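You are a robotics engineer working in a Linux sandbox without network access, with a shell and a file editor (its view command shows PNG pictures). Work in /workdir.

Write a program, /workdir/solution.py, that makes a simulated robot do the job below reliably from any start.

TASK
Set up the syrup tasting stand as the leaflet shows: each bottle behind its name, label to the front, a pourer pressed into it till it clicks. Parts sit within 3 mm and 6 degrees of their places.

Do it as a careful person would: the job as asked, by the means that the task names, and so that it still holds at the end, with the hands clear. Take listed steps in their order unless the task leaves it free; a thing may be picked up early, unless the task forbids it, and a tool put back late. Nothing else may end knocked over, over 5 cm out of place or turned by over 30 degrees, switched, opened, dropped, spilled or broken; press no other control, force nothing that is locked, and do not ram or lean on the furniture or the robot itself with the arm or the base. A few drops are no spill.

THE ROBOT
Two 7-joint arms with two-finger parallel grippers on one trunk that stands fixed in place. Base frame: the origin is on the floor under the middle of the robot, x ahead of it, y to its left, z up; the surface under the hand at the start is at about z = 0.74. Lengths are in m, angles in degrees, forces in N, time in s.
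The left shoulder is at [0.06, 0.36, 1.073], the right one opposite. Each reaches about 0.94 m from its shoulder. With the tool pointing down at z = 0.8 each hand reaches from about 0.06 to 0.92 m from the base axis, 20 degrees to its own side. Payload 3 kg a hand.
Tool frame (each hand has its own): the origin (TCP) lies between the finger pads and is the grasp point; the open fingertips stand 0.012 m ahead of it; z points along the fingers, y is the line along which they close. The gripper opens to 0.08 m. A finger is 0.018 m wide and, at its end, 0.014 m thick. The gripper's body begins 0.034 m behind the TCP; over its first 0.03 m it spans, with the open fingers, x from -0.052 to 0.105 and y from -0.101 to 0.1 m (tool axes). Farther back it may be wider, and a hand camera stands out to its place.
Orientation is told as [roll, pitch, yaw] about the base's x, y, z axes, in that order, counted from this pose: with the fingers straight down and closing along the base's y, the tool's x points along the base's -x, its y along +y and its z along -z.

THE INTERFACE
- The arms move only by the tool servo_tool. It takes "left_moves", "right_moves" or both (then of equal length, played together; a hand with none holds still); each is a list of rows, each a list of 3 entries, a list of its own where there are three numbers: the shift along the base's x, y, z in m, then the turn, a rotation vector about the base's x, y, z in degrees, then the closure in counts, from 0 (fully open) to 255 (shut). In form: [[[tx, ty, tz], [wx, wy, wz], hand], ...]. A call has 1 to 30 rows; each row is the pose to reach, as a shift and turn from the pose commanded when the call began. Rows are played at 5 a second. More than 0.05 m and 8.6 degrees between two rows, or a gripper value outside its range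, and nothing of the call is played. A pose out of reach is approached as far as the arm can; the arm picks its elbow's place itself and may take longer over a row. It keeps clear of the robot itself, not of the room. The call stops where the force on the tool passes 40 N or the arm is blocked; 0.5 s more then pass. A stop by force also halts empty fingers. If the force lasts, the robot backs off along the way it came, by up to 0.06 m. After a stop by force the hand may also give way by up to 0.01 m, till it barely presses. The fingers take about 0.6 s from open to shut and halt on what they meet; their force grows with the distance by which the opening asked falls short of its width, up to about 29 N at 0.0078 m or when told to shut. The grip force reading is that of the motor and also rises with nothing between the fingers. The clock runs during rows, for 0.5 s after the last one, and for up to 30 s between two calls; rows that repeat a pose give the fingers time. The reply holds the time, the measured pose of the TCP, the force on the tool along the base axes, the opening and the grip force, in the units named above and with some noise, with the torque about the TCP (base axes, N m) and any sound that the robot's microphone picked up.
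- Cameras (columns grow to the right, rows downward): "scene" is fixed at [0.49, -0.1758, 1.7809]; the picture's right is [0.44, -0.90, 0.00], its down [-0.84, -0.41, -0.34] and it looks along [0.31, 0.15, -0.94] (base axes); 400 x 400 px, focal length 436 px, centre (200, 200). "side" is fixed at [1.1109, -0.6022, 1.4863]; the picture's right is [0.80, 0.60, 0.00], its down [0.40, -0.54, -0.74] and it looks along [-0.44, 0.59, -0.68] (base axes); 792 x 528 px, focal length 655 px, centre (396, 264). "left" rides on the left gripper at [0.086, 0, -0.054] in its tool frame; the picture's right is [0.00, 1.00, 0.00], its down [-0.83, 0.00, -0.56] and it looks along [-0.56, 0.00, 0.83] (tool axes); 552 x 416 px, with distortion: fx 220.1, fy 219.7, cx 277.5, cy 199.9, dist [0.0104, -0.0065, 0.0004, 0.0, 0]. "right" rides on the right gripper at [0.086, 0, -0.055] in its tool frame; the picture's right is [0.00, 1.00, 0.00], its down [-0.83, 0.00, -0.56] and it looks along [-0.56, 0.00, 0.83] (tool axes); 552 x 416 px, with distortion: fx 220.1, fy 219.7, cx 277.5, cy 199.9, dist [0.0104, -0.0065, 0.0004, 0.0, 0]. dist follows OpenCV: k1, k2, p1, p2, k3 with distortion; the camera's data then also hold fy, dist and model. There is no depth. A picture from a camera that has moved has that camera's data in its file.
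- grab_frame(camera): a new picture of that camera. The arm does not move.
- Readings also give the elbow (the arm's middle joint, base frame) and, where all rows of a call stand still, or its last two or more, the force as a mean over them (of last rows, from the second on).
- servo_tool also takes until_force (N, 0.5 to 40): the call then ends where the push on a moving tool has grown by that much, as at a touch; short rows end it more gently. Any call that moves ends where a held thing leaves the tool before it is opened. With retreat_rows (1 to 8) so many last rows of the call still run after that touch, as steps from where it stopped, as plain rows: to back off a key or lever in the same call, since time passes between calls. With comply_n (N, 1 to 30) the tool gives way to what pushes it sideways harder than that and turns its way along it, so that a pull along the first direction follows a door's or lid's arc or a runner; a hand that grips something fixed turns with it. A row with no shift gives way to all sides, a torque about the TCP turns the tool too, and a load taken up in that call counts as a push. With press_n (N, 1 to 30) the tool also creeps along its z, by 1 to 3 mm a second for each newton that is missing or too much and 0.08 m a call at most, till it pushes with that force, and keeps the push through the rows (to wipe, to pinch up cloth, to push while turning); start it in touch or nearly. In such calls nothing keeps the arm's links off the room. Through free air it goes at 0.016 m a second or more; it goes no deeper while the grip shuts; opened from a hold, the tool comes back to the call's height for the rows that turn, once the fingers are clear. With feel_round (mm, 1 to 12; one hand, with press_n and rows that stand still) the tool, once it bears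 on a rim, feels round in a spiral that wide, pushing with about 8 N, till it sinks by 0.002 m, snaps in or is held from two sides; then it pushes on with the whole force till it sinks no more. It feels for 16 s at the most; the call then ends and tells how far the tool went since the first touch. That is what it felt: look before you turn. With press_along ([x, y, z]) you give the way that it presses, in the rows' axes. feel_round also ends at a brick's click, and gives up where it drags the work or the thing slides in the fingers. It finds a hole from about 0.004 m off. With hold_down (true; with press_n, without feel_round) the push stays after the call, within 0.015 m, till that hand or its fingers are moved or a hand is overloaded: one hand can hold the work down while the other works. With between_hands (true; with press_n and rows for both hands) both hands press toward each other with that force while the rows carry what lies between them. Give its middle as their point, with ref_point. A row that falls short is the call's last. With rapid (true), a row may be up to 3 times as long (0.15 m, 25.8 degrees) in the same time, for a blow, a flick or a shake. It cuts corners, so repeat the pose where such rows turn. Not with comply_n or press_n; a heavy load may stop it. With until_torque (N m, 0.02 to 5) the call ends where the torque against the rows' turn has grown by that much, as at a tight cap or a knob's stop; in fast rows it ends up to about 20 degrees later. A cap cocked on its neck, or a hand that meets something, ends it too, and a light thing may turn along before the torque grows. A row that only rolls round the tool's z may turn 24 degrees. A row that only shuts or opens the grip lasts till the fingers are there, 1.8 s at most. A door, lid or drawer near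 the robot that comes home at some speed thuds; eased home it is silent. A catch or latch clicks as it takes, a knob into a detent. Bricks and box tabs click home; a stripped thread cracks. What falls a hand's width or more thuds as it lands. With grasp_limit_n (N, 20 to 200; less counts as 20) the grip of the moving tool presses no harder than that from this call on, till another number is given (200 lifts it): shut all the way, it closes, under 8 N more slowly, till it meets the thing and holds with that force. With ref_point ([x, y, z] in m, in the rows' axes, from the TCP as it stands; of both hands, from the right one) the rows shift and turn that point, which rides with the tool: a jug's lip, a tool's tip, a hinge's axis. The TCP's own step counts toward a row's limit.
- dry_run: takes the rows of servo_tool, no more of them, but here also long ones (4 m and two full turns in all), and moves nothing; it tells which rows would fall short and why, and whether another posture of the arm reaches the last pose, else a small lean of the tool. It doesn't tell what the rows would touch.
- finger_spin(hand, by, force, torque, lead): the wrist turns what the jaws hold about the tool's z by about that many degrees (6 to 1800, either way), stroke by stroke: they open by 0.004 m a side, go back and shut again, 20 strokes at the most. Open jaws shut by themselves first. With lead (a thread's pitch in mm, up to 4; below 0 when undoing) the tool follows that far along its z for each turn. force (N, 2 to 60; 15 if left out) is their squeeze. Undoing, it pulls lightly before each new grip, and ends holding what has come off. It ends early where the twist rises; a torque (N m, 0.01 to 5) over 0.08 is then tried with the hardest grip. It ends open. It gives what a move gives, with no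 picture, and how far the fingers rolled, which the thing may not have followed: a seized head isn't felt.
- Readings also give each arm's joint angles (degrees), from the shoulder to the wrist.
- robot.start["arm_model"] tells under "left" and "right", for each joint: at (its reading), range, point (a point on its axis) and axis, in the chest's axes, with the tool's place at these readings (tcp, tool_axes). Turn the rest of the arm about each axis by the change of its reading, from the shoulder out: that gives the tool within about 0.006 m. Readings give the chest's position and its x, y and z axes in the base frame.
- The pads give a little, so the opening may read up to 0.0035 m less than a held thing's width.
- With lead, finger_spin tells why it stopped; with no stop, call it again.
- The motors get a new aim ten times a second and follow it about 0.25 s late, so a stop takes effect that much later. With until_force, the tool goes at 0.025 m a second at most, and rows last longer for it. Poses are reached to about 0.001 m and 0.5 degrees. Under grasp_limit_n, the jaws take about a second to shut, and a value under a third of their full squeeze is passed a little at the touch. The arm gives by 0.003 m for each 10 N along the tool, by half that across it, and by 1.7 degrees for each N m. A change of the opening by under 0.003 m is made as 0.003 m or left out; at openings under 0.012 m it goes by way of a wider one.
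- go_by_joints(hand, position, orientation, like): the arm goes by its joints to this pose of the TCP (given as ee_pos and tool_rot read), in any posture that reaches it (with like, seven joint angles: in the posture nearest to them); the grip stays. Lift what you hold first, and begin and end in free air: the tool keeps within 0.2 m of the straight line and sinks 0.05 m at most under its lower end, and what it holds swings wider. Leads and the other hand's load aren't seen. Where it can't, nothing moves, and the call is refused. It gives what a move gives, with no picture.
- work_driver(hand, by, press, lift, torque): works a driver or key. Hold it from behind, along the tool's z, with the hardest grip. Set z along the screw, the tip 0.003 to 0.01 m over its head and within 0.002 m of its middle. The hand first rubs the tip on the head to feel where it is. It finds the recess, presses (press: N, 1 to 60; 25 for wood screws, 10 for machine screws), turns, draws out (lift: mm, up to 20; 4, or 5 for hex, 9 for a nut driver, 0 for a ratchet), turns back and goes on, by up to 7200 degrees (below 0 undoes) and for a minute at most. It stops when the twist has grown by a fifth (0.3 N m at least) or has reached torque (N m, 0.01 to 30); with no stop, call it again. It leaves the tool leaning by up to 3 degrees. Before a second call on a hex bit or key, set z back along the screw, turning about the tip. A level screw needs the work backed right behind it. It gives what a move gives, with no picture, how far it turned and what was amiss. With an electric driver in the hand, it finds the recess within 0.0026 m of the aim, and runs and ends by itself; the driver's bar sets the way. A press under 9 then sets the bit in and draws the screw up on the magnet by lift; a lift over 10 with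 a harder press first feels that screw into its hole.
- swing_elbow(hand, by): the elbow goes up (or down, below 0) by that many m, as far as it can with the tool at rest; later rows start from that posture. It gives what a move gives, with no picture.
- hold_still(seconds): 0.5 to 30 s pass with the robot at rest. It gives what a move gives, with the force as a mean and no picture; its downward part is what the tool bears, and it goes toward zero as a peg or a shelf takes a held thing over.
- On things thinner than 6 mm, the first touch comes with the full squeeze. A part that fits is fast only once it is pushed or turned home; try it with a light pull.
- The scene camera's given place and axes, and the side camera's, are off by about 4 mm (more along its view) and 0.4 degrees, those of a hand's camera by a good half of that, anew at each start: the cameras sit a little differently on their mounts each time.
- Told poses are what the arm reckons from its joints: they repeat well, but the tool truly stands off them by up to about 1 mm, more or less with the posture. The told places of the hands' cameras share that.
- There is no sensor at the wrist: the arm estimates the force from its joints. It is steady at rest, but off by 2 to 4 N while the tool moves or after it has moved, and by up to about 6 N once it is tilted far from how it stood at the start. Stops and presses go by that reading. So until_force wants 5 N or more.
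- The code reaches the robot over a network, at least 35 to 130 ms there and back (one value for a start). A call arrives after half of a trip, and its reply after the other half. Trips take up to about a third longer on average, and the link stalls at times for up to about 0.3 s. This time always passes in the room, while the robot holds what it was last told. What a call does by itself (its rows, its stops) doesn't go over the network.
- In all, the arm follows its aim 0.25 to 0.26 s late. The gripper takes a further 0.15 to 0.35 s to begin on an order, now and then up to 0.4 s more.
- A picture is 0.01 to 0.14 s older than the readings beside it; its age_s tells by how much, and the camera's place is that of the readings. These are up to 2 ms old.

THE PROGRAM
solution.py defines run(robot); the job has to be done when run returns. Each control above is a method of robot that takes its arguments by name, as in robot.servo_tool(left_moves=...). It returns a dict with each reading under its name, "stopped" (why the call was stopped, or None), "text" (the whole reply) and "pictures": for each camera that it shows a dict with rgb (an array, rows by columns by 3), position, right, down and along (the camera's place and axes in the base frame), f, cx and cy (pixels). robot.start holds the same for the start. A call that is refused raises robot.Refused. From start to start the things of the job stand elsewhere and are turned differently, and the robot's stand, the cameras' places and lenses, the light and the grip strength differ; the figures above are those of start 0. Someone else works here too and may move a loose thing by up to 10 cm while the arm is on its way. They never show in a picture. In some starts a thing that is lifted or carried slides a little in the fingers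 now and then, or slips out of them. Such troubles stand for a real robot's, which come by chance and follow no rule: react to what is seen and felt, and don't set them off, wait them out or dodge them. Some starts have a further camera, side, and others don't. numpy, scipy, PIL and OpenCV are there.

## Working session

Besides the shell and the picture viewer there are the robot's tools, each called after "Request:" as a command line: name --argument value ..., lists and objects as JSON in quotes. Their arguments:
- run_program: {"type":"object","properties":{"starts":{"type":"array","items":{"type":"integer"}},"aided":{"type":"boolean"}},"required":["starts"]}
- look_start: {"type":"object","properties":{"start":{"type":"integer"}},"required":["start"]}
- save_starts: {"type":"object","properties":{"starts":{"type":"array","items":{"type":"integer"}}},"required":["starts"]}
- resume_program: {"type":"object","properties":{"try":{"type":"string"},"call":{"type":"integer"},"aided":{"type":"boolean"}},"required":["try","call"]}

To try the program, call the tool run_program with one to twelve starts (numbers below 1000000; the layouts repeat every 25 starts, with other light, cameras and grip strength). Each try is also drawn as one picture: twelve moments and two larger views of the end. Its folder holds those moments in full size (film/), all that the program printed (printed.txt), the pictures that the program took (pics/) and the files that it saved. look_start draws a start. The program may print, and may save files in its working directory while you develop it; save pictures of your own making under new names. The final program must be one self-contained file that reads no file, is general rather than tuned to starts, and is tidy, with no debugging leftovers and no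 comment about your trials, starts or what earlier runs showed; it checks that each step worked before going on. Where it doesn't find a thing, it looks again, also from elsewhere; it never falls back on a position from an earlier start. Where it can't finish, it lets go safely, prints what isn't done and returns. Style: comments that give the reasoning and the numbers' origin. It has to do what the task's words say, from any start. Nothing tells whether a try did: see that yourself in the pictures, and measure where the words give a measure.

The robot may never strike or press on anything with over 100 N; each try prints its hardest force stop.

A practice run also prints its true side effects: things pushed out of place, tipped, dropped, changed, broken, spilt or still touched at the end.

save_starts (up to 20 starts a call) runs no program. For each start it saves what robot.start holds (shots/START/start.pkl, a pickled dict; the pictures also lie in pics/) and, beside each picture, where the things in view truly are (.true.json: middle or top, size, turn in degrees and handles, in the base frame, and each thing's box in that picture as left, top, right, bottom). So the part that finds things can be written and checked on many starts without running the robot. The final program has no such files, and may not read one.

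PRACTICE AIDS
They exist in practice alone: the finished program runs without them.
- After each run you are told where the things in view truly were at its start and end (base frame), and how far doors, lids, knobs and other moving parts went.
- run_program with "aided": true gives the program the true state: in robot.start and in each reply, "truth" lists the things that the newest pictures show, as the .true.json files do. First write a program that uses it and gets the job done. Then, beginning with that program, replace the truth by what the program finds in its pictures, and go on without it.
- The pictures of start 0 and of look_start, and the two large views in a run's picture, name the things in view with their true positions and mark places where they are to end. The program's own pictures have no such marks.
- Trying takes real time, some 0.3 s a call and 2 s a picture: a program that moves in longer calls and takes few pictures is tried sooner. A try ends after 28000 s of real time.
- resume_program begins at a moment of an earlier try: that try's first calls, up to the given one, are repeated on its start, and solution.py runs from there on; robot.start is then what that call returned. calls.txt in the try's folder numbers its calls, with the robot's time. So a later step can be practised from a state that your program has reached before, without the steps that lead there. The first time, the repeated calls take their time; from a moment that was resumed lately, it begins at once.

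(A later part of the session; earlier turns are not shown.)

```bash
cd /workdir && wc -l src/*.py dev/*.py && cat src/00* src/10* src/20* 2>/dev/null
```

```text
   261 src/10_geometry.py
   101 src/20_shapes.py
   202 src/30_vision.py
   177 src/40_scene.py
   160 src/50_hand.py
   345 src/60_plan.py
   316 src/70_job.py
     7 dev/build.py
    45 dev/colstat.py
     8 dev/crop.py
    10 dev/ed.py
    28 dev/geo.py
    23 dev/ih.py
    25 dev/kin.py
    11 dev/lg.py
    50 dev/lib0.py
    58 dev/plansim.py
    59 dev/pt.py
    21 dev/rv.py
     8 dev/sh.py
    16 dev/sheet.py
  1562 dev/sol.py
    63 dev/survey_solution.py
     9 dev/tab.py
    96 dev/tail.py
    18 dev/top.py
    29 dev/ws.py
  3708 total
import collections
import contextlib
import copy
import itertools

import cv2
import numpy as np
from scipy.linalg import block_diag
from scipy.ndimage import gaussian_filter1d
from scipy.sparse import coo_matrix
from scipy.sparse.csgraph import dijkstra

# ---------------------------------------------------------------- geometry
# Lengths are in mm and angles in degrees throughout; a pose is a 4 x 4 matrix.

X, Y, Z = np.eye(3)
TABLE = 740.0


def frame(at=(0, 0, 0), turn=(0, 0, 0)):
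    """The pose at a point, turned by a rotation vector."""
    pose = np.eye(4)
    pose[:3, :3] = cv2.Rodrigues(np.radians(np.array(turn, float)))[0]
    pose[:3, 3] = at
    return pose


def standing(x, y, z, yaw=0.0):
    return frame((x, y, z), (0, 0, yaw))


def flat(pose):
    """The nearest pose that stands on the table."""
    return standing(*pose[:2, 3], TABLE, yaw_of(pose))


def inverse(pose):
    result = np.eye(4)
    result[:3, :3] = pose[:3, :3].T
    result[:3, 3] = -pose[:3, :3].T @ pose[:3, 3]
    return result


def apply(pose, points):
    return np.asarray(points, float) @ pose[:3, :3].T + pose[:3, 3]


def shifted(pose, by):
    return frame(by) @ pose


def rotation_vector(pose):
    return np.degrees(cv2.Rodrigues(np.ascontiguousarray(pose[:3, :3]))[0].ravel())


def yaw_of(pose):
    return np.degrees(np.arctan2(pose[1, 0] - pose[0, 1], pose[0, 0] + pose[1, 1]))


def lean_of(pose):
    return np.degrees(np.arccos(np.clip(pose[2, 2], -1, 1)))


def wrap(angle):
    return (angle + 180) % 360 - 180


def norm(vectors):
    return np.linalg.norm(vectors, axis=-1)


def unit(vectors):
    return vectors / np.maximum(norm(vectors), 1e-9)[..., None]


def ramp(values, zero, one):
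    """0 at `zero`, 1 at `one` and beyond, linear between."""
    return np.clip((values - zero) / (one - zero), 0, 1)


class Boxes:
    """A set of boxes: their poses (... x 4 x 4) and half sizes (... x 3)."""

    def __init__(self, poses=(), halves=()):
        self.poses = np.reshape(poses, (-1, 4, 4))
        self.halves = np.reshape(halves, (-1, 3))

    def __add__(self, other):
        return Boxes(np.concatenate([self.poses, other.poses]), np.concatenate([self.halves, other.halves]))

    def at(self, pose):
        """The boxes carried to a pose, or to each of several."""
        poses = np.reshape(pose, (-1, 1, 4, 4))
        return Boxes(poses @ self.poses, np.tile(self.halves, (len(poses), 1)))

    def grown(self, margin):
        return Boxes(self.poses, self.halves + margin)

    def corners(self):
        local = np.array(list(itertools.product((-1, 1), repeat=3))) * self.halves[:, None]
        return local @ self.poses[:, :3, :3].transpose(0, 2, 1) + self.poses[:, None, :3, 3]

    def cut(self, eye, points):
        """Which lines of sight from the eye to the points pass through which box (points x boxes)."""
        axes, middles = self.poses[:, :3, :3], self.poses[:, :3, 3]
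        start = np.einsum('bi,bij->bj', eye - middles, axes)
        way = np.einsum('pi,bij->pbj', points - eye, axes) + 1e-9
        near, far = (-self.halves - start) / way, (self.halves - start) / way
        enter, leave = np.minimum(near, far).max(2), np.maximum(near, far).min(2)
        return (enter < leave) & (enter < 1) & (leave > 0)

    def room(self, spots):
        """How far spots (... x 2) on the table are from the boxes, seen from above, in a map of 2 mm cells."""
        free = np.ones((1000, 1000), np.uint8)
        for corners in self.corners()[..., :2] / 2 + (0, 500):
            cv2.fillConvexPoly(free, cv2.convexHull(np.rint(corners).astype(np.int32)), 0)
        cells = np.rint(spots / 2 + (0, 500)).astype(int).clip(0, 999)
        return 2 * np.minimum(cv2.distanceTransform(free, cv2.DIST_L2, 5), 500)[cells[..., 1], cells[..., 0]]

    def gap(self, other, horizon=30.0):
        """The least distance to another set, up to the horizon; never overrated (separating axes)."""
        apart = other.poses[None, :, :3, 3] - self.poses[:, None, :3, 3]
        span = [np.einsum('bij,bj->bi', np.abs(s.poses[:, :3, :3]), s.halves) for s in (self, other)]
        i, j = np.nonzero((np.abs(apart) < span[0][:, None] + span[1][None] + horizon).all(2))
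        if not len(i):
            return horizon
        a, b = self.poses[i, :3, :3].transpose(0, 2, 1), other.poses[j, :3, :3].transpose(0, 2, 1)
        crossed = np.cross(a[:, :, None], b[:, None]).reshape(-1, 9, 3) + 1e-6 * a[:, :1]
        axes = np.concatenate([a, b, unit(crossed)], 1)
        extent = sum((np.abs(axes @ own.transpose(0, 2, 1)) * halves[:, None]).sum(2)
                     for own, halves in ((a, self.halves[i]), (b, other.halves[j])))
        return min(horizon, (np.abs((axes * apart[i, j][:, None]).sum(2)) - extent).max(1).min())


def block(x, y, z, pose=np.eye(4)):
    """One box, given by its limits along each axis."""
    limits = np.array([x, y, z], float)
    return Boxes(pose @ frame(limits.mean(1)), np.ptp(limits, axis=1) / 2)


def together(box_sets):
    box_sets = [Boxes(), *box_sets]
    return Boxes(np.concatenate([s.poses for s in box_sets]), np.concatenate([s.halves for s in box_sets]))


class Shape:
    """A rigid shape: boxes for collisions and hiding, edges to fit, and colour probes to search with."""

    def __init__(self, colour, spacing=2.5):
        self.colour, self.spacing = colour, spacing
        self.boxes = Boxes()
        self.probes = []
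        # One row for each sample: point, tangent, the normals of the two faces, rounding, box, is a mark.
        self.edges = np.zeros((0, 15))

    def _samples(self, points, tangents, first, second, rounding=0.0, mark=False):
        rows = np.zeros((len(points), 15))
        for column, vectors in zip((0, 3, 6, 9), (points, tangents, first, second)):
            rows[:, column:column + 3] = vectors
        rows[:, 12:] = rounding, len(self.boxes.halves) - 1, mark
        self.edges = np.vstack([self.edges, rows])

    def _line(self, start, end, *faces, **kind):
        count = max(1, int(norm(end - start) / self.spacing))
        shares = (np.arange(count)[:, None] + 1) / (count + 1)
        self._samples(start + shares * (end - start), unit(end - start), *faces, **kind)

    def _circle(self, z, radius):
        angles = np.linspace(0, 2 * np.pi, int(2 * np.pi * radius / self.spacing), endpoint=False)
        out = np.outer(np.cos(angles), X) + np.outer(np.sin(angles), Y)
        return z * Z + radius * out, np.cross(Z, out), out

    def box(self, x, y, z, rounding=0.0):
        added = block(x, y, z)
        self.boxes += added
        middle, half = added.poses[0, :3, 3], added.halves[0] - rounding
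        for axis, a, b in itertools.product(range(3), (-1, 1), (-1, 1)):
            along, first, second = np.roll(np.eye(3), -axis, 0) * [[1], [a], [b]]
            at = middle + (first + second) * half
            self._line(at - along * half, at + along * half, first, second, rounding=rounding)
        return self

    def cylinder(self, radius, z):
        self.boxes += block((-radius, radius), (-radius, radius), z)
        self._line(z[0] * Z, z[1] * Z, 0, 0, rounding=radius)
        for height, face in zip(z, (-Z, Z)):
            points, tangents, out = self._circle(height, radius)
            self._samples(points, tangents, face, out)
        return self

    def solid(self, boxes):
        """Volume whose edges are not worth fitting."""
        self.boxes += boxes
        return self

    def mark(self, start, end, face, darker):
        """An edge drawn on a face, with the direction of its darker side."""
        self._line(np.array(start, float), np.array(end, float), face, darker, mark=True)
        return self

    def recess(self, x, y, z, length, width):
        """A darker rectangle in the top of the last box."""
        for along, out in ((X * length, Y * width), (Y * width, X * length)):
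            for side in (-1, 1):
                at = np.array([x, y, z]) + side * out / 2
                self.mark(at - along / 2, at + along / 2, Z, -side * unit(out))
        return self

    def bore(self, z, radius):
        """A darker circle in the top of the last cylinder."""
        points, tangents, out = self._circle(z, radius)
        self._samples(points, tangents, Z, -out, mark=True)
        return self

    def probe(self, xs, ys, zs, weight=1.0, colour=None):
        """Points that should show the colour, or should not if the weight is negative."""
        points = np.array(list(itertools.product(xs, ys, zs)), float)
        self.probes.append((colour or self.colour, points, weight))
        return self

    def contour(self, eye):
        """The edge samples that show from the eye: points, tangents, inward directions, boxes, marks."""
        points, tangents, first, second = (self.edges[:, k:k + 3] for k in (0, 3, 6, 9))
        rounding, boxes, marks = self.edges[:, 12:13], self.edges[:, 13].astype(int), self.edges[:, 14] > 0
        rays = unit(points - eye)
        across = unit(np.cross(tangents, rays))
        # A mark seen at a grazing angle is too narrow to tell its two sides apart.
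        pick = marks & ((first * rays).sum(1) < -0.3)
        found = [(points[pick], tangents[pick], second[pick], boxes[pick], marks[pick])]
        for out in (across, -across):
            pick = ~marks & ((out * first).sum(1) >= 0) & ((out * second).sum(1) >= 0)
            found.append(((points + rounding * out)[pick], tangents[pick], -out[pick], boxes[pick], marks[pick]))
        return [np.concatenate(column) for column in zip(*found)]


class Part:
    """A thing and where it is believed to be: on the table, or in a holder (another part or a hand)."""

    def __init__(self, name, shape, local=None, holder=None):
        self.name, self.shape, self.local, self.holder = name, shape, local, holder
        self.nominal, self.lost, self.seat = local, local is None, None

    @property
    def known(self):
        return not self.lost and (self.holder is None or self.holder.known)

    @property
    def pose(self):
        return self.holder.pose @ self.local if self.holder else self.local

    @property
    def boxes(self):
        return self.shape.boxes.at(self.pose)

    def put(self, pose, holder=None, seat=None):
        self.local = self.nominal = inverse(holder.pose) @ pose if holder else pose
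        self.holder, self.seat, self.lost = holder, seat, False

    def within(self, other):
        return self is other or (self.holder is not None and self.holder.within(other))


# ---------------------------------------------------------------- the parts of the kit
# Each has its origin in the middle of its foot, with z up and its front toward -y. The sizes were
# measured in pictures, and checked with the fingers' opening and by touch.

FLAVOURS = ('lemon', 'rose', 'mint', 'grape', 'caramel')
POCKETS = (-112, -56, 0, 56, 112)
SOCKETS = (-140, 140)


def base_shape():
    shape = Shape('wood', 4).box((-160, 160), (-68, 68), (1.5, 26))
    for x in POCKETS:
        shape.recess(x, 6, 26, 42, 42)
    for x in SOCKETS:
        shape.recess(x, 50, 26, 19.3, 19.3)
    shape.recess(0, -43.3, 26, 242.8, 33.5)
    shape.probe(range(-150, 151, 25), (-62, 60), [24]).probe((-152, 152), (-40, -10, 20), [24])
    shape.probe(range(-150, 151, 50), (-82, 82), [24], -1).probe((-174, 174), (-45, 0, 45), [24], -1)
    return shape


def grid_shape():
    shape = Shape(None).box((-120, 120), (-15, 15), (0, 16), rounding=1.5)
    for x in range(-110, 111, 10):
        shape.recess(x, 0, 16, 4, 20)
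    shape.probe(range(-110, 111, 10), (-5, 5), [16], 1, 'striped')
    shape.probe(range(-110, 111, 20), (-28, 28), [16], -0.5, 'striped')
    return shape.probe((-135, 135), (-5, 5), [16], -0.3, 'striped')


def bottle_shape(flavour):
    shape = Shape(flavour).box((-18.9, 18.9), (-18.9, 18.9), (0, 76), rounding=2.5)
    shape.cylinder(9.8, (80, 98)).bore(98, 7)
    shape.probe((-14, 0, 14), (-14, 0, 14), [72]).probe([0], [0], (10, 40, 90))
    return shape.probe((-30, 30), (-14, 14), [72], -0.5).probe((-14, 14), (-30, 30), [72], -0.5)


def pourer_shape():
    shape = Shape('dark', 1.5).cylinder(6.6, (2.4, 14)).cylinder(10.8, (15.3, 27.8))
    shape.solid(block((-3, 3), (-13, 8), (28.5, 61)) + block((-3, 3), (-3, 3), (0, 2)))
    return shape.probe((-5, 5), (-5, 5), [22], 0.4)


def post_shape():
    shape = Shape('dark').box((-9, 9), (-9, 9), (0, 175))
    return shape.probe((-4, 4), (-4, 4), (40, 90, 140)).probe((-22, 22), [0], (40, 90, 140), -0.5)


def sign_shape():
    shape = Shape('teal', 4).box((-158, 158), (-2, 2), (0, 60))
    shape.probe(range(-150, 151, 20), [0], (20, 52), 2)
    return shape.probe((-170, 170), [0], (20, 52), -0.5)


def wooden_block(length, width, height):
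    x, y = length / 2, width / 2
    shape = Shape('wood').box((-x, x), (-y, y), (0, height))
    shape.probe(np.linspace(6 - x, x - 6, 7), (6 - y, y - 6), [height - 2])
    shape.probe(np.linspace(6 - x, x - 6, 4), (-y - 12, y + 12), [height - 2], -0.7)
    return shape.probe((-x - 12, x + 12), (6 - y, y - 6), [height - 2], -0.7)


def leaflet_shape():
    """An A3 sheet leaning back on a stand. It is only an obstacle, told by its drawings of sign and base."""
    slope = frame(turn=(-31, 0, 0))
    shape = Shape(None).solid(block((-215, 215), (-5, 10), (0, 310), slope) + block((-215, 215), (0, 160), (0, 5)))
    for colour, spots in (('teal', ((-70, 97), (-45, 94), (-20, 91), (30, 106), (55, 103), (85, 100))),
                          ('wood', ((-180, 199), (-150, 195), (-120, 191), (115, 84), (150, 84), (190, 84)))):
        shape.probes.append((colour, apply(slope, [(x, 0, z) for x, z in spots]), 1.0))
    return shape


def pads_shape():
    """The edges of the open fingers' black pads, in the tool frame."""
    shape = Shape(None, 0.25).solid(block((0, 0), (0, 0), (0, 0)))
    for side in (-1, 1):
        shape.mark((9, side * 49.3, -4), (9, side * 49.3, 8), X, -side * Y)
        shape.mark((9, side * 41, 9.2), (9, side * 48, 9.2), X, -Z)
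        shape.mark((-9, side * 40.5, -5.5), (-9, side * 45, -5.5), X, Z)
    return shape


def finger_boxes(opening):
    """Both fingers in the tool frame; they slant outward toward the gripper's body."""
    finger = together(block(*limits) for limits in (
        ((-9, 9), (0, 14), (-10, 12)), ((-10, 10), (4, 21), (-22, -10)), ((-11, 11), (8, 28), (-34, -22))))
    return finger.at([standing(0, opening / 2, 0), standing(0, -opening / 2, 0, 180)])


# The rest of the hand: body, a housing on one side, the camera on the other, the wrist and its knob.
HAND = together(block(*limits) for limits in (
    ((-21, 21), (-101, 101), (-112, -34)), ((-52, -20), (-16, 16), (-80, -40)), ((20, 112), (-14, 14), (-83, -47)),
    ((-45, 45), (-45, 45), (-260, -110)), ((-20, 20), (-95, 95), (-150, -110))))
# About the wrist's middle, x toward the shoulder. The forearm rises to the elbow and bulges inward.
WRIST = block((-135, 50), (-58, 58), (-50, 80))
FOREARMS = {name: block((-50, 260), across, (-52, 52), frame(turn=-15 * Y))
            for name, across in (('left', (-58, 130)), ('right', (-130, 58)))}
BODY_EDGE = block((-19, 19), (-101, 101), (-42, -35))  # as much of the body as its own camera sees
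TABLE_TOP = block((400, 1400), (-700, 700), (TABLE - 50, TABLE))
```

```bash
cd /workdir && cat src/30* src/40*
```

```text
# ---------------------------------------------------------------- pictures

# Hue limits and least saturation of each colour, once the picture is balanced on the white table.
HUES = {'rose': (-17, 7, 0.28), 'caramel': (9, 26.5, 0.26), 'wood': (26.5, 40, 0.32), 'lemon': (41, 58, 0.38),
        'mint': (116, 150, 0.24), 'teal': (155, 196, 0.15), 'grape': (244, 274, 0.24)}


def has_colour(rgb, colour):
    """How surely balanced pixels (rows x columns x 3) are of that colour, from 0 to 1."""
    hue, saturation, value = cv2.split(cv2.cvtColor(np.maximum(rgb, 0), cv2.COLOR_RGB2HSV))
    if colour == 'dark':
        return ramp(value, 0.42, 0.30) * ramp(saturation, 0.5, 0.3)
    if colour == 'white':
        return ramp(value, 0.42, 0.55) * ramp(saturation, 0.2, 0.12)
    low, high, least = HUES[colour]
    off = np.abs(wrap(hue - (low + high) / 2)) - (high - low) / 2
    return ramp(off, 1.5, -1.5) * ramp(saturation, least - 0.06, least + 0.06) * ramp(value, 0.05, 0.12)


class Camera:
    """A camera's mount: the correction to its told pose, and how well that is known."""

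    def __init__(self, shift, turn):
        self.correction = np.eye(4)
        self.information = np.diag(np.repeat([shift, turn], 3) ** -2.0)


class View:
    """One picture, with the camera's pose and what of the robot was in the way."""

    def __init__(self, picture, camera):
        self.camera = camera
        self.told = frame(1000 * np.asarray(picture['position']))
        left, _, right = np.linalg.svd(np.array([picture[axis] for axis in ('right', 'down', 'along')]).T)
        self.told[:3, :3] = left @ right
        self.focal = np.array([picture['f'], picture.get('fy', picture['f'])])
        self.centre = np.array([picture['cx'], picture['cy']]) - 0.5  # from the picture's corner to its first pixel
        self.lens = picture.get('dist', np.zeros(5))
        self.rgb = picture['rgb'].astype(np.float32)
        self.free, self.masks = None, {}
        self.hide(Boxes())
        self.rgb /= self._white()

    def hide(self, boxes):
        """Note what of the robot is in the way; `free` marks the pixels that it and the border leave."""
        self.blind = boxes
        self.free = np.pad(np.ones(np.subtract(self.rgb.shape[:2], 6), np.float32), 3)
        for corners in boxes.corners():
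            cv2.fillConvexPoly(self.free, cv2.convexHull(np.rint(self.pixels(corners)).astype(np.int32)), 0)

    def unhidden(self):
        view = copy.copy(self)
        view.hide(Boxes())
        return view

    @property
    def pose(self):
        return self.told @ self.camera.correction

    @property
    def eye(self):
        return self.pose[:3, 3]

    def _white(self):
        """The table's colour: the brighter half of what shows where the table is."""
        points = np.array(list(itertools.product(range(570, 950, 10), range(-550, 550, 10), [TABLE])), float)
        points = points[self.sees(points)]
        colours = self.sample(self.rgb, self.pixels(points)) if len(points) > 20 else self.rgb.reshape(-1, 3)
        brightness = colours.min(1)
        return np.median(colours[brightness >= np.percentile(brightness, 60)], 0)

    def pixels(self, points):
        local = apply(inverse(self.pose), points)
        x, y = np.moveaxis(np.clip(local[..., :2] / np.maximum(local[..., 2:], 1e-3), -3, 3), -1, 0)
        k1, k2, p1, p2, k3 = self.lens
        r2 = np.minimum(x * x + y * y, 4)
        radial = 1 + r2 * (k1 + r2 * (k2 + r2 * k3))
        return self.centre + self.focal * np.stack([x * radial + 2 * p1 * x * y + p2 * (r2 + 2 * x * x),
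                                                    y * radial + 2 * p2 * x * y + p1 * (r2 + 2 * y * y)], -1)

    def sees(self, points, obstacles=Boxes()):
        pixels = self.pixels(points)
        inside = ((pixels > 3) & (pixels < np.subtract(self.rgb.shape[1::-1], 4))).all(1)
        return inside & ~(obstacles + self.blind).cut(self.eye, points).any(1)

    @staticmethod
    def sample(image, pixels):
        """The image's values at a list or a table of pixel positions."""
        if not len(pixels):
            return np.zeros(pixels.shape[:-1] + image.shape[2:])
        table = pixels.astype(np.float32).reshape(len(pixels), -1, 2)
        return cv2.remap(image, table, None, cv2.INTER_LINEAR, borderMode=cv2.BORDER_REPLICATE).reshape(
            pixels.shape[:-1] + image.shape[2:])

    def mask(self, colour):
        """Where the picture has a colour, or the grid's grey stripes."""
        if colour not in self.masks:
            smooth = cv2.GaussianBlur(self.rgb, (0, 0), 0.8)
            if colour == 'striped':
                value = smooth.max(2)
                dips = cv2.morphologyEx(value, cv2.MORPH_BLACKHAT, np.ones((9, 9), np.uint8))
                dips *= ramp(np.ptp(smooth, axis=2), 0.16, 0.08)
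                self.masks[colour] = ramp(cv2.GaussianBlur(dips, (0, 0), 2.5), 0.03, 0.1)
            else:
                self.masks[colour] = has_colour(smooth, colour)
        return self.masks[colour]

    def edges(self, part, others, reach):
        """Look for the part's edges within `reach` steps of where they are expected.

        A step is a pixel, or from close by the 0.8 mm to which the shapes are true. Returns the expected
        points, the steps that each moves across its edge for 1 mm along x, y and z, how many steps
        further in the edge was found, and how clear it is (0 to 1)."""
        pose, eye = part.pose, self.eye
        points, tangents, inward, boxes, marks = part.shape.contour(apply(inverse(pose), eye))
        points, tangents, inward = apply(pose, points), tangents @ pose[:3, :3].T, inward @ pose[:3, :3].T
        # An edge with more of the same part behind it is no outline.
        ends = np.where(marks[:, None], points, 2 * (points - inward) - eye)
        hidden = part.boxes.grown(-0.2).cut(eye, ends) & (boxes[:, None] != np.arange(len(part.boxes.halves)))
        keep = self.sees(points, others) & ~hidden.any(1)
        if not keep.any():
            return np.zeros((0, 3)), np.zeros((0, 3)), np.zeros(0), np.zeros(0)
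        points, tangents, inward, marks = points[keep], tangents[keep], inward[keep], marks[keep]
        at = self.pixels(points)
        motion = np.stack([self.pixels(points + axis) - at for axis in (X, Y, Z)], 2)
        along = unit(np.einsum('pij,pj->pi', motion, tangents))
        across = along[:, ::-1] * (1, -1)
        across *= np.sign(np.einsum('pi,pij,pj->p', across, motion, inward))[:, None]
        size = np.maximum(0.8 * self.focal[0] / norm(points - eye), 1)[:, None]
        # Profiles across the edge in half steps, each the mean of three neighbouring lines.
        steps = np.arange(-2 * reach - 6, 2 * reach + 7) / 2
        lines = at[:, None] + steps[:, None] * (size * across)[:, None]
        profiles = sum(self.sample(self.rgb, lines + k * along[:, None]) for k in (-1, 0, 1)) / 3
        slopes = 2 * gaussian_filter1d(profiles, 1.5, axis=1, order=1)
        strength = np.where(marks[:, None], np.maximum(-slopes.mean(2), 0), norm(slopes) / np.sqrt(3))
        clear = ramp(strength, 0.008, 0.04)
        if part.shape.colour:
            # At the outline the part's colour has to begin; other edges count for little.
            own = has_colour(gaussian_filter1d(profiles, 1.5, axis=1), part.shape.colour)
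            begins = np.maximum(np.roll(own, -5, 1), np.roll(own, -3, 1)) - np.roll(own, 6, 1)
            clear *= np.where(marks[:, None], 1, 0.15 + 0.85 * np.clip(begins, 0, 1))
        peaks = (strength > np.roll(strength, 1, 1)) & (strength >= np.roll(strength, -1, 1))
        clear *= peaks & (np.abs(steps) <= reach)
        rows = np.arange(len(at))
        best = np.clip((clear * strength ** 0.5 * np.exp(-(steps / reach) ** 2)).argmax(1), 1, len(steps) - 2)
        before, peak, after = (strength[rows, best + k] for k in (-1, 0, 1))
        offsets = steps[best] + np.clip(0.25 * (after - before) / (2 * peak - before - after + 1e-9), -0.5, 0.5)
        return points, np.einsum('pi,pij->pj', across / size, motion), offsets, clear[rows, best]


# How far a pose may be off before a fit: along and about the part's own x, y, z.
ON_TABLE = (15, 15, 0.01, 0.001, 0.001, 15)
NUDGED = (3, 3, 0.01, 0.001, 0.001, 3)
STAYED = (1.5, 1.5, 0.01, 0.001, 0.001, 1)
PLAY = (0.6, 0.6, 0.1, 0.05, 0.05, 0.2)  # in a hole


def fit(views, parts, loose, cameras=(), reaches=(6, 4, 3, 2, 2), noise=1.0):
    """Move the loose parts (part: its doubt) and the cameras till the models' edges meet the pictures'.

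    What a loose part holds moves with it and counts for it. Returns, for each part involved, how many
    edge samples should show and the share of them that do."""
    parts = [part for part in parts if part.known]
    others = {part: [other for other in parts if other is not part]
              for part in parts if any(part.within(root) for root in loose)}
    movers = list(loose) + list(cameras)
    prior = block_diag(*(np.diag(np.power(doubt, -2.0)) for doubt in loose.values()),
                       *(camera.information for camera in cameras))
    moved = np.zeros(len(prior))
    for reach in reaches:
        rows, found = [], []
        for part, view in itertools.product(others, views):
            hiding = together(other.boxes.grown(1.0) for other in others[part])
            points, gain, offsets, clear = view.edges(part, hiding, reach)
            row = np.zeros((len(points), len(movers), 6))
            for k, mover in enumerate(movers):
                if mover is view.camera or part.within(mover):
                    pose, sign = (view.pose, -1) if mover is view.camera else (mover.pose, 1)
                    row[:, k, :3] = sign * gain @ pose[:3, :3]
                    row[:, k, 3:] = sign * np.radians(np.cross(points - pose[:3, 3], gain) @ pose[:3, :3])
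            rows.append(row.reshape(len(points), len(prior)))
            found.append((part, offsets, clear))
        rows, offsets, clear = np.vstack(rows), *(np.concatenate([f[k] for f in found]) for k in (1, 2))
        step = np.zeros(len(prior))
        for scale in np.geomspace(reach, max(0.5, reach / 4), 5):
            weighted = rows.T * (clear / (noise * (1 + ((offsets - rows @ step) / scale) ** 2)) ** 2)
            information = weighted @ rows + prior
            step = np.linalg.solve(information, weighted @ offsets - prior @ moved)
        moved += step
        for mover, change in zip(movers, step.reshape(-1, 6)):
            if mover in loose:
                mover.local = mover.local @ frame(change[:3], change[3:])
            else:
                mover.correction = mover.correction @ frame(change[:3], change[3:])
    for k, camera in enumerate(cameras, len(loose)):
        camera.information = np.linalg.inv(np.linalg.inv(information)[6 * k:6 * k + 6, 6 * k:6 * k + 6])
    met = (np.abs(offsets - rows @ step) < 1.0) & (clear > 0.3)
    owner = np.concatenate([[list(others).index(part)] * len(values) for part, values, _ in found])
    return {part: (int((owner == k).sum()), met[owner == k].sum() / max(1, (owner == k).sum()))
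            for k, part in enumerate(others)}


class Floorplan:
    """Level slices through the room: at each cell, the share of the pictures that show a colour there."""

    CELL, PAD = 3.0, 80
    XS, YS = np.arange(450, 1150, CELL), np.arange(-680, 680, CELL)

    def __init__(self, views):
        self.views, self.slices = views, {}

    def slice(self, colour, z):
        z = 2 * round(z / 2)
        if (colour, z) not in self.slices:
            points = np.stack(np.meshgrid(self.XS, self.YS, [z], indexing='ij'), -1)[:, :, 0]
            votes, voters = 0, 0.2
            for view in self.views:
                pixels = view.pixels(points)
                free = view.sample(view.free, pixels)
                votes, voters = votes + free * view.sample(view.mask(colour), pixels), voters + free
            self.slices[colour, z] = np.pad(votes / voters, self.PAD)
        return self.slices[colour, z]

    def search(self, probes, yaws):
        """Slide and turn the probes over the table: the best agreement (1 at most) and its pose."""
        best = (-np.inf, None)
        for yaw in yaws:
            score = np.zeros((len(self.XS), len(self.YS)), np.float32)
            for colour, points, weight in probes:
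                for x, y, z in apply(standing(0, 0, TABLE, yaw), points):
                    i, j = self.PAD + round(x / self.CELL), self.PAD + round(y / self.CELL)
                    score += weight * self.slice(colour, z)[i:i + len(self.XS), j:j + len(self.YS)]
            i, j = np.unravel_index(score.argmax(), score.shape)
            if score[i, j] > best[0]:
                best = (score[i, j], standing(self.XS[i], self.YS[j], TABLE, yaw))
        return best[0] / sum(len(points) * weight for _, points, weight in probes if weight > 0), best[1]

    def front_edge(self):
        """The x at which the white table begins."""
        white = self.slice('white', TABLE)[self.PAD:-self.PAD, self.PAD:-self.PAD][:, np.abs(self.YS) < 400]
        return self.XS[np.argmax(np.median(white, 1) > 0.5)]


class Scene:
    """What is believed about the things on the table."""

    def __init__(self):
        self.base, self.grid = Part('base', base_shape()), Part('drip grid', grid_shape())
        self.bottles = [Part(f'{flavour} bottle', bottle_shape(flavour)) for flavour in FLAVOURS]
        self.pourer_block = Part('pourer block', wooden_block(140, 90, 20))
        self.pourers = [Part('pourer', pourer_shape(), standing(x, y, 8), self.pourer_block)
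                        for x, y in ((-45, -25), (0, -25), (45, -25), (-22.5, 25), (22.5, 25))]
        self.post_block = Part('post block', wooden_block(130, 50, 24))
        self.posts = [Part('post', post_shape(), standing(x, 0, 6), self.post_block) for x in (-35, 35)]
        self.rest = Part('sign rest', wooden_block(120, 44, 20))
        self.sign = Part('sign', sign_shape(), standing(0, 0, 5), self.rest)
        self.leaflet = Part('leaflet', leaflet_shape())
        self.parts = [self.base, self.grid, *self.bottles, self.pourer_block, *self.pourers,
                      self.post_block, *self.posts, self.rest, self.sign, self.leaflet]
        self.unread = set(self.bottles)  # those whose label has not been found yet
        self.front_edge = None

    def members(self, root):
        return [part for part in self.parts if part.within(root) and (part is root or not part.lost)]

    def obstacles(self, *without, exactly=None):
        return together(part.boxes for part in self.parts
                        if part.known and part is not exactly and not any(part.within(other) for other in without))

    def beyond_edge(self):
        return block((0, self.front_edge), (-900, 900), (TABLE, TABLE + 1))

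    def loose(self):
        """The parts that may be set aside: they stand safely on the bare table."""
        return [part for part in (self.grid, *self.bottles) if part.known and not part.holder]

    def support(self, root, report):
        """How many edge samples of a thing and its load should show, and the share that do."""
        counts, shares = np.array([report.get(part, (0, 0)) for part in self.members(root)]).T
        return counts.sum(), counts @ shares / max(1, counts.sum())

    def find(self, root, plan):
        """Search the whole table for a thing with what it holds. True if its edges bear the find out."""
        relative = [(part, np.eye(4) if part is root else self._relative(part, root)) for part in self.members(root)]
        probes = [(colour, apply(pose, points), weight)
                  for part, pose in relative for colour, points, weight in part.shape.probes]
        yaws = (range(0, 90, 10) if root in self.bottles else
                range(-180, 180, 3) if root in (self.base, self.pourer_block) else range(-180, 0, 2))
        agreement, pose = plan.search(probes, yaws)
        if agreement < 0.2:
            return False
        if root is self.leaflet:
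            root.put(pose)
            return True
        # Colour alone cannot tell the base's front from its back, nor one slot of the grid from the next.
        variants = ([standing(0, 0, 0, yaw) for yaw in (0, 180)] if root is self.base else
                    [frame((x, 0, 0)) for x in (-10, 0, 10)] if root is self.grid else [np.eye(4)])
        root.lost = self.refit(root, plan.views, [pose @ variant for variant in variants]) < 0.35
        if root in self.bottles:
            self.unread.add(root)
        return not root.lost

    def refit(self, root, views, guesses):
        """Fit a thing on the table from each of some guesses and keep the best; returns its support."""
        tries = []
        for guess in guesses:
            root.put(guess)
            tries.append((self.support(root, fit(views, self.parts, {root: ON_TABLE}))[1], root.local))
        share, root.local = max(tries, key=lambda entry: entry[0])
        return share

    @staticmethod
    def _relative(part, root):
        return part.local if part.holder is root else Scene._relative(part.holder, root) @ part.local

    def colour_share(self, root, view):
        """The share of a thing's probes in sight that show its colour."""
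        seen = [1.0]
        for part in self.members(root):
            for colour, points, weight in part.shape.probes:
                points = apply(part.pose, points)
                points = points[view.sees(points, self.obstacles(part).grown(2)) & (weight > 0)]
                seen += list(view.sample(view.mask(colour), view.pixels(points)))
        return np.mean(seen)

    def watch(self, view, focus=None):
        """Refit the thing at hand in a new picture, and mark as lost whatever is no longer where it was.

        The other things keep their poses: a glimpse at the picture's edge knows less than the survey did."""
        before = {part: part.local for part in self.parts if part.known and not part.holder and part.shape.edges.size}
        report = fit([view], self.parts, dict.fromkeys(before, NUDGED))
        for root, pose in before.items():
            count, share = self.support(root, report)
            root.local = pose
            if focus and focus.within(root):
                count, share = self.pinpoint(root, [view])
            # Glare and shade can spoil the edges, so the colour has to be gone too unless they are many.
            root.lost = count >= 40 and share < 0.3 and (self.colour_share(root, view) < 0.45
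                                                          or count >= 150 and share < 0.15)

    def pinpoint(self, root, views):
        """Refit a thing on the table, and what it holds within its play; returns the support."""
        start, held = root.local, [part for part in self.members(root) if part.holder]

        def attempt(guess, doubt, loose):
            root.local = guess
            for part in held:
                part.local = part.nominal
            count, share = self.support(root, fit(views, self.parts, {root: doubt} | dict.fromkeys(loose, PLAY)))
            return count * share, root.local, count, share

        # A fit can stick on parallel edges a few millimetres off, so others start from around it.
        stayed = attempt(start, STAYED, ())
        moved = max((attempt(start @ frame(8 * way), ON_TABLE, ()) for way in (0 * X, X, -X, Y, -Y)),
                    key=lambda entry: entry[0])
        return attempt(moved[1] if moved[0] > 1.2 * stayed[0] + 5 else start, STAYED, held)[2:]

    def label_votes(self, bottle, views):
        """For each face of a bottle, votes for (+) or against (-) the label: an emblem between paler paper."""
        spots = [(x + dx, -20, z) for x in (-12, 0, 12) for dx in (-1.5, 1.5) for z in (37, 40, 43)]
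        votes, others = np.zeros(4), self.obstacles(bottle).grown(2)
        for quarter, view in itertools.product(range(4), views):
            face = bottle.pose @ standing(0, 0, 0, 90 * quarter)
            points = apply(face, spots)
            sight = view.eye - points.mean(0)
            # A face seen from far, or at a grazing angle, is too blurred to have a full vote.
            weight = ramp(unit(sight) @ -face[:3, 1], 0.2, 0.4) * ramp(norm(sight), 800, 450)
            if weight and view.sees(points, others).all():
                left, middle, right = view.sample(view.rgb, view.pixels(points)).min(1).reshape(3, -1).mean(1) + 0.05
                votes[quarter] += weight * np.clip((np.log(min(left, right) / middle) - 0.18) / 0.12, -1, 1)
        return votes

    def read_label(self, bottle, views):
        """Turn the bottle's frame so that its front is the likeliest face; returns the lead in votes."""
        votes = self.label_votes(bottle, views)
        bottle.local = bottle.local @ standing(0, 0, 0, 90 * votes.argmax())
        return np.diff(np.sort(votes))[-1]
```

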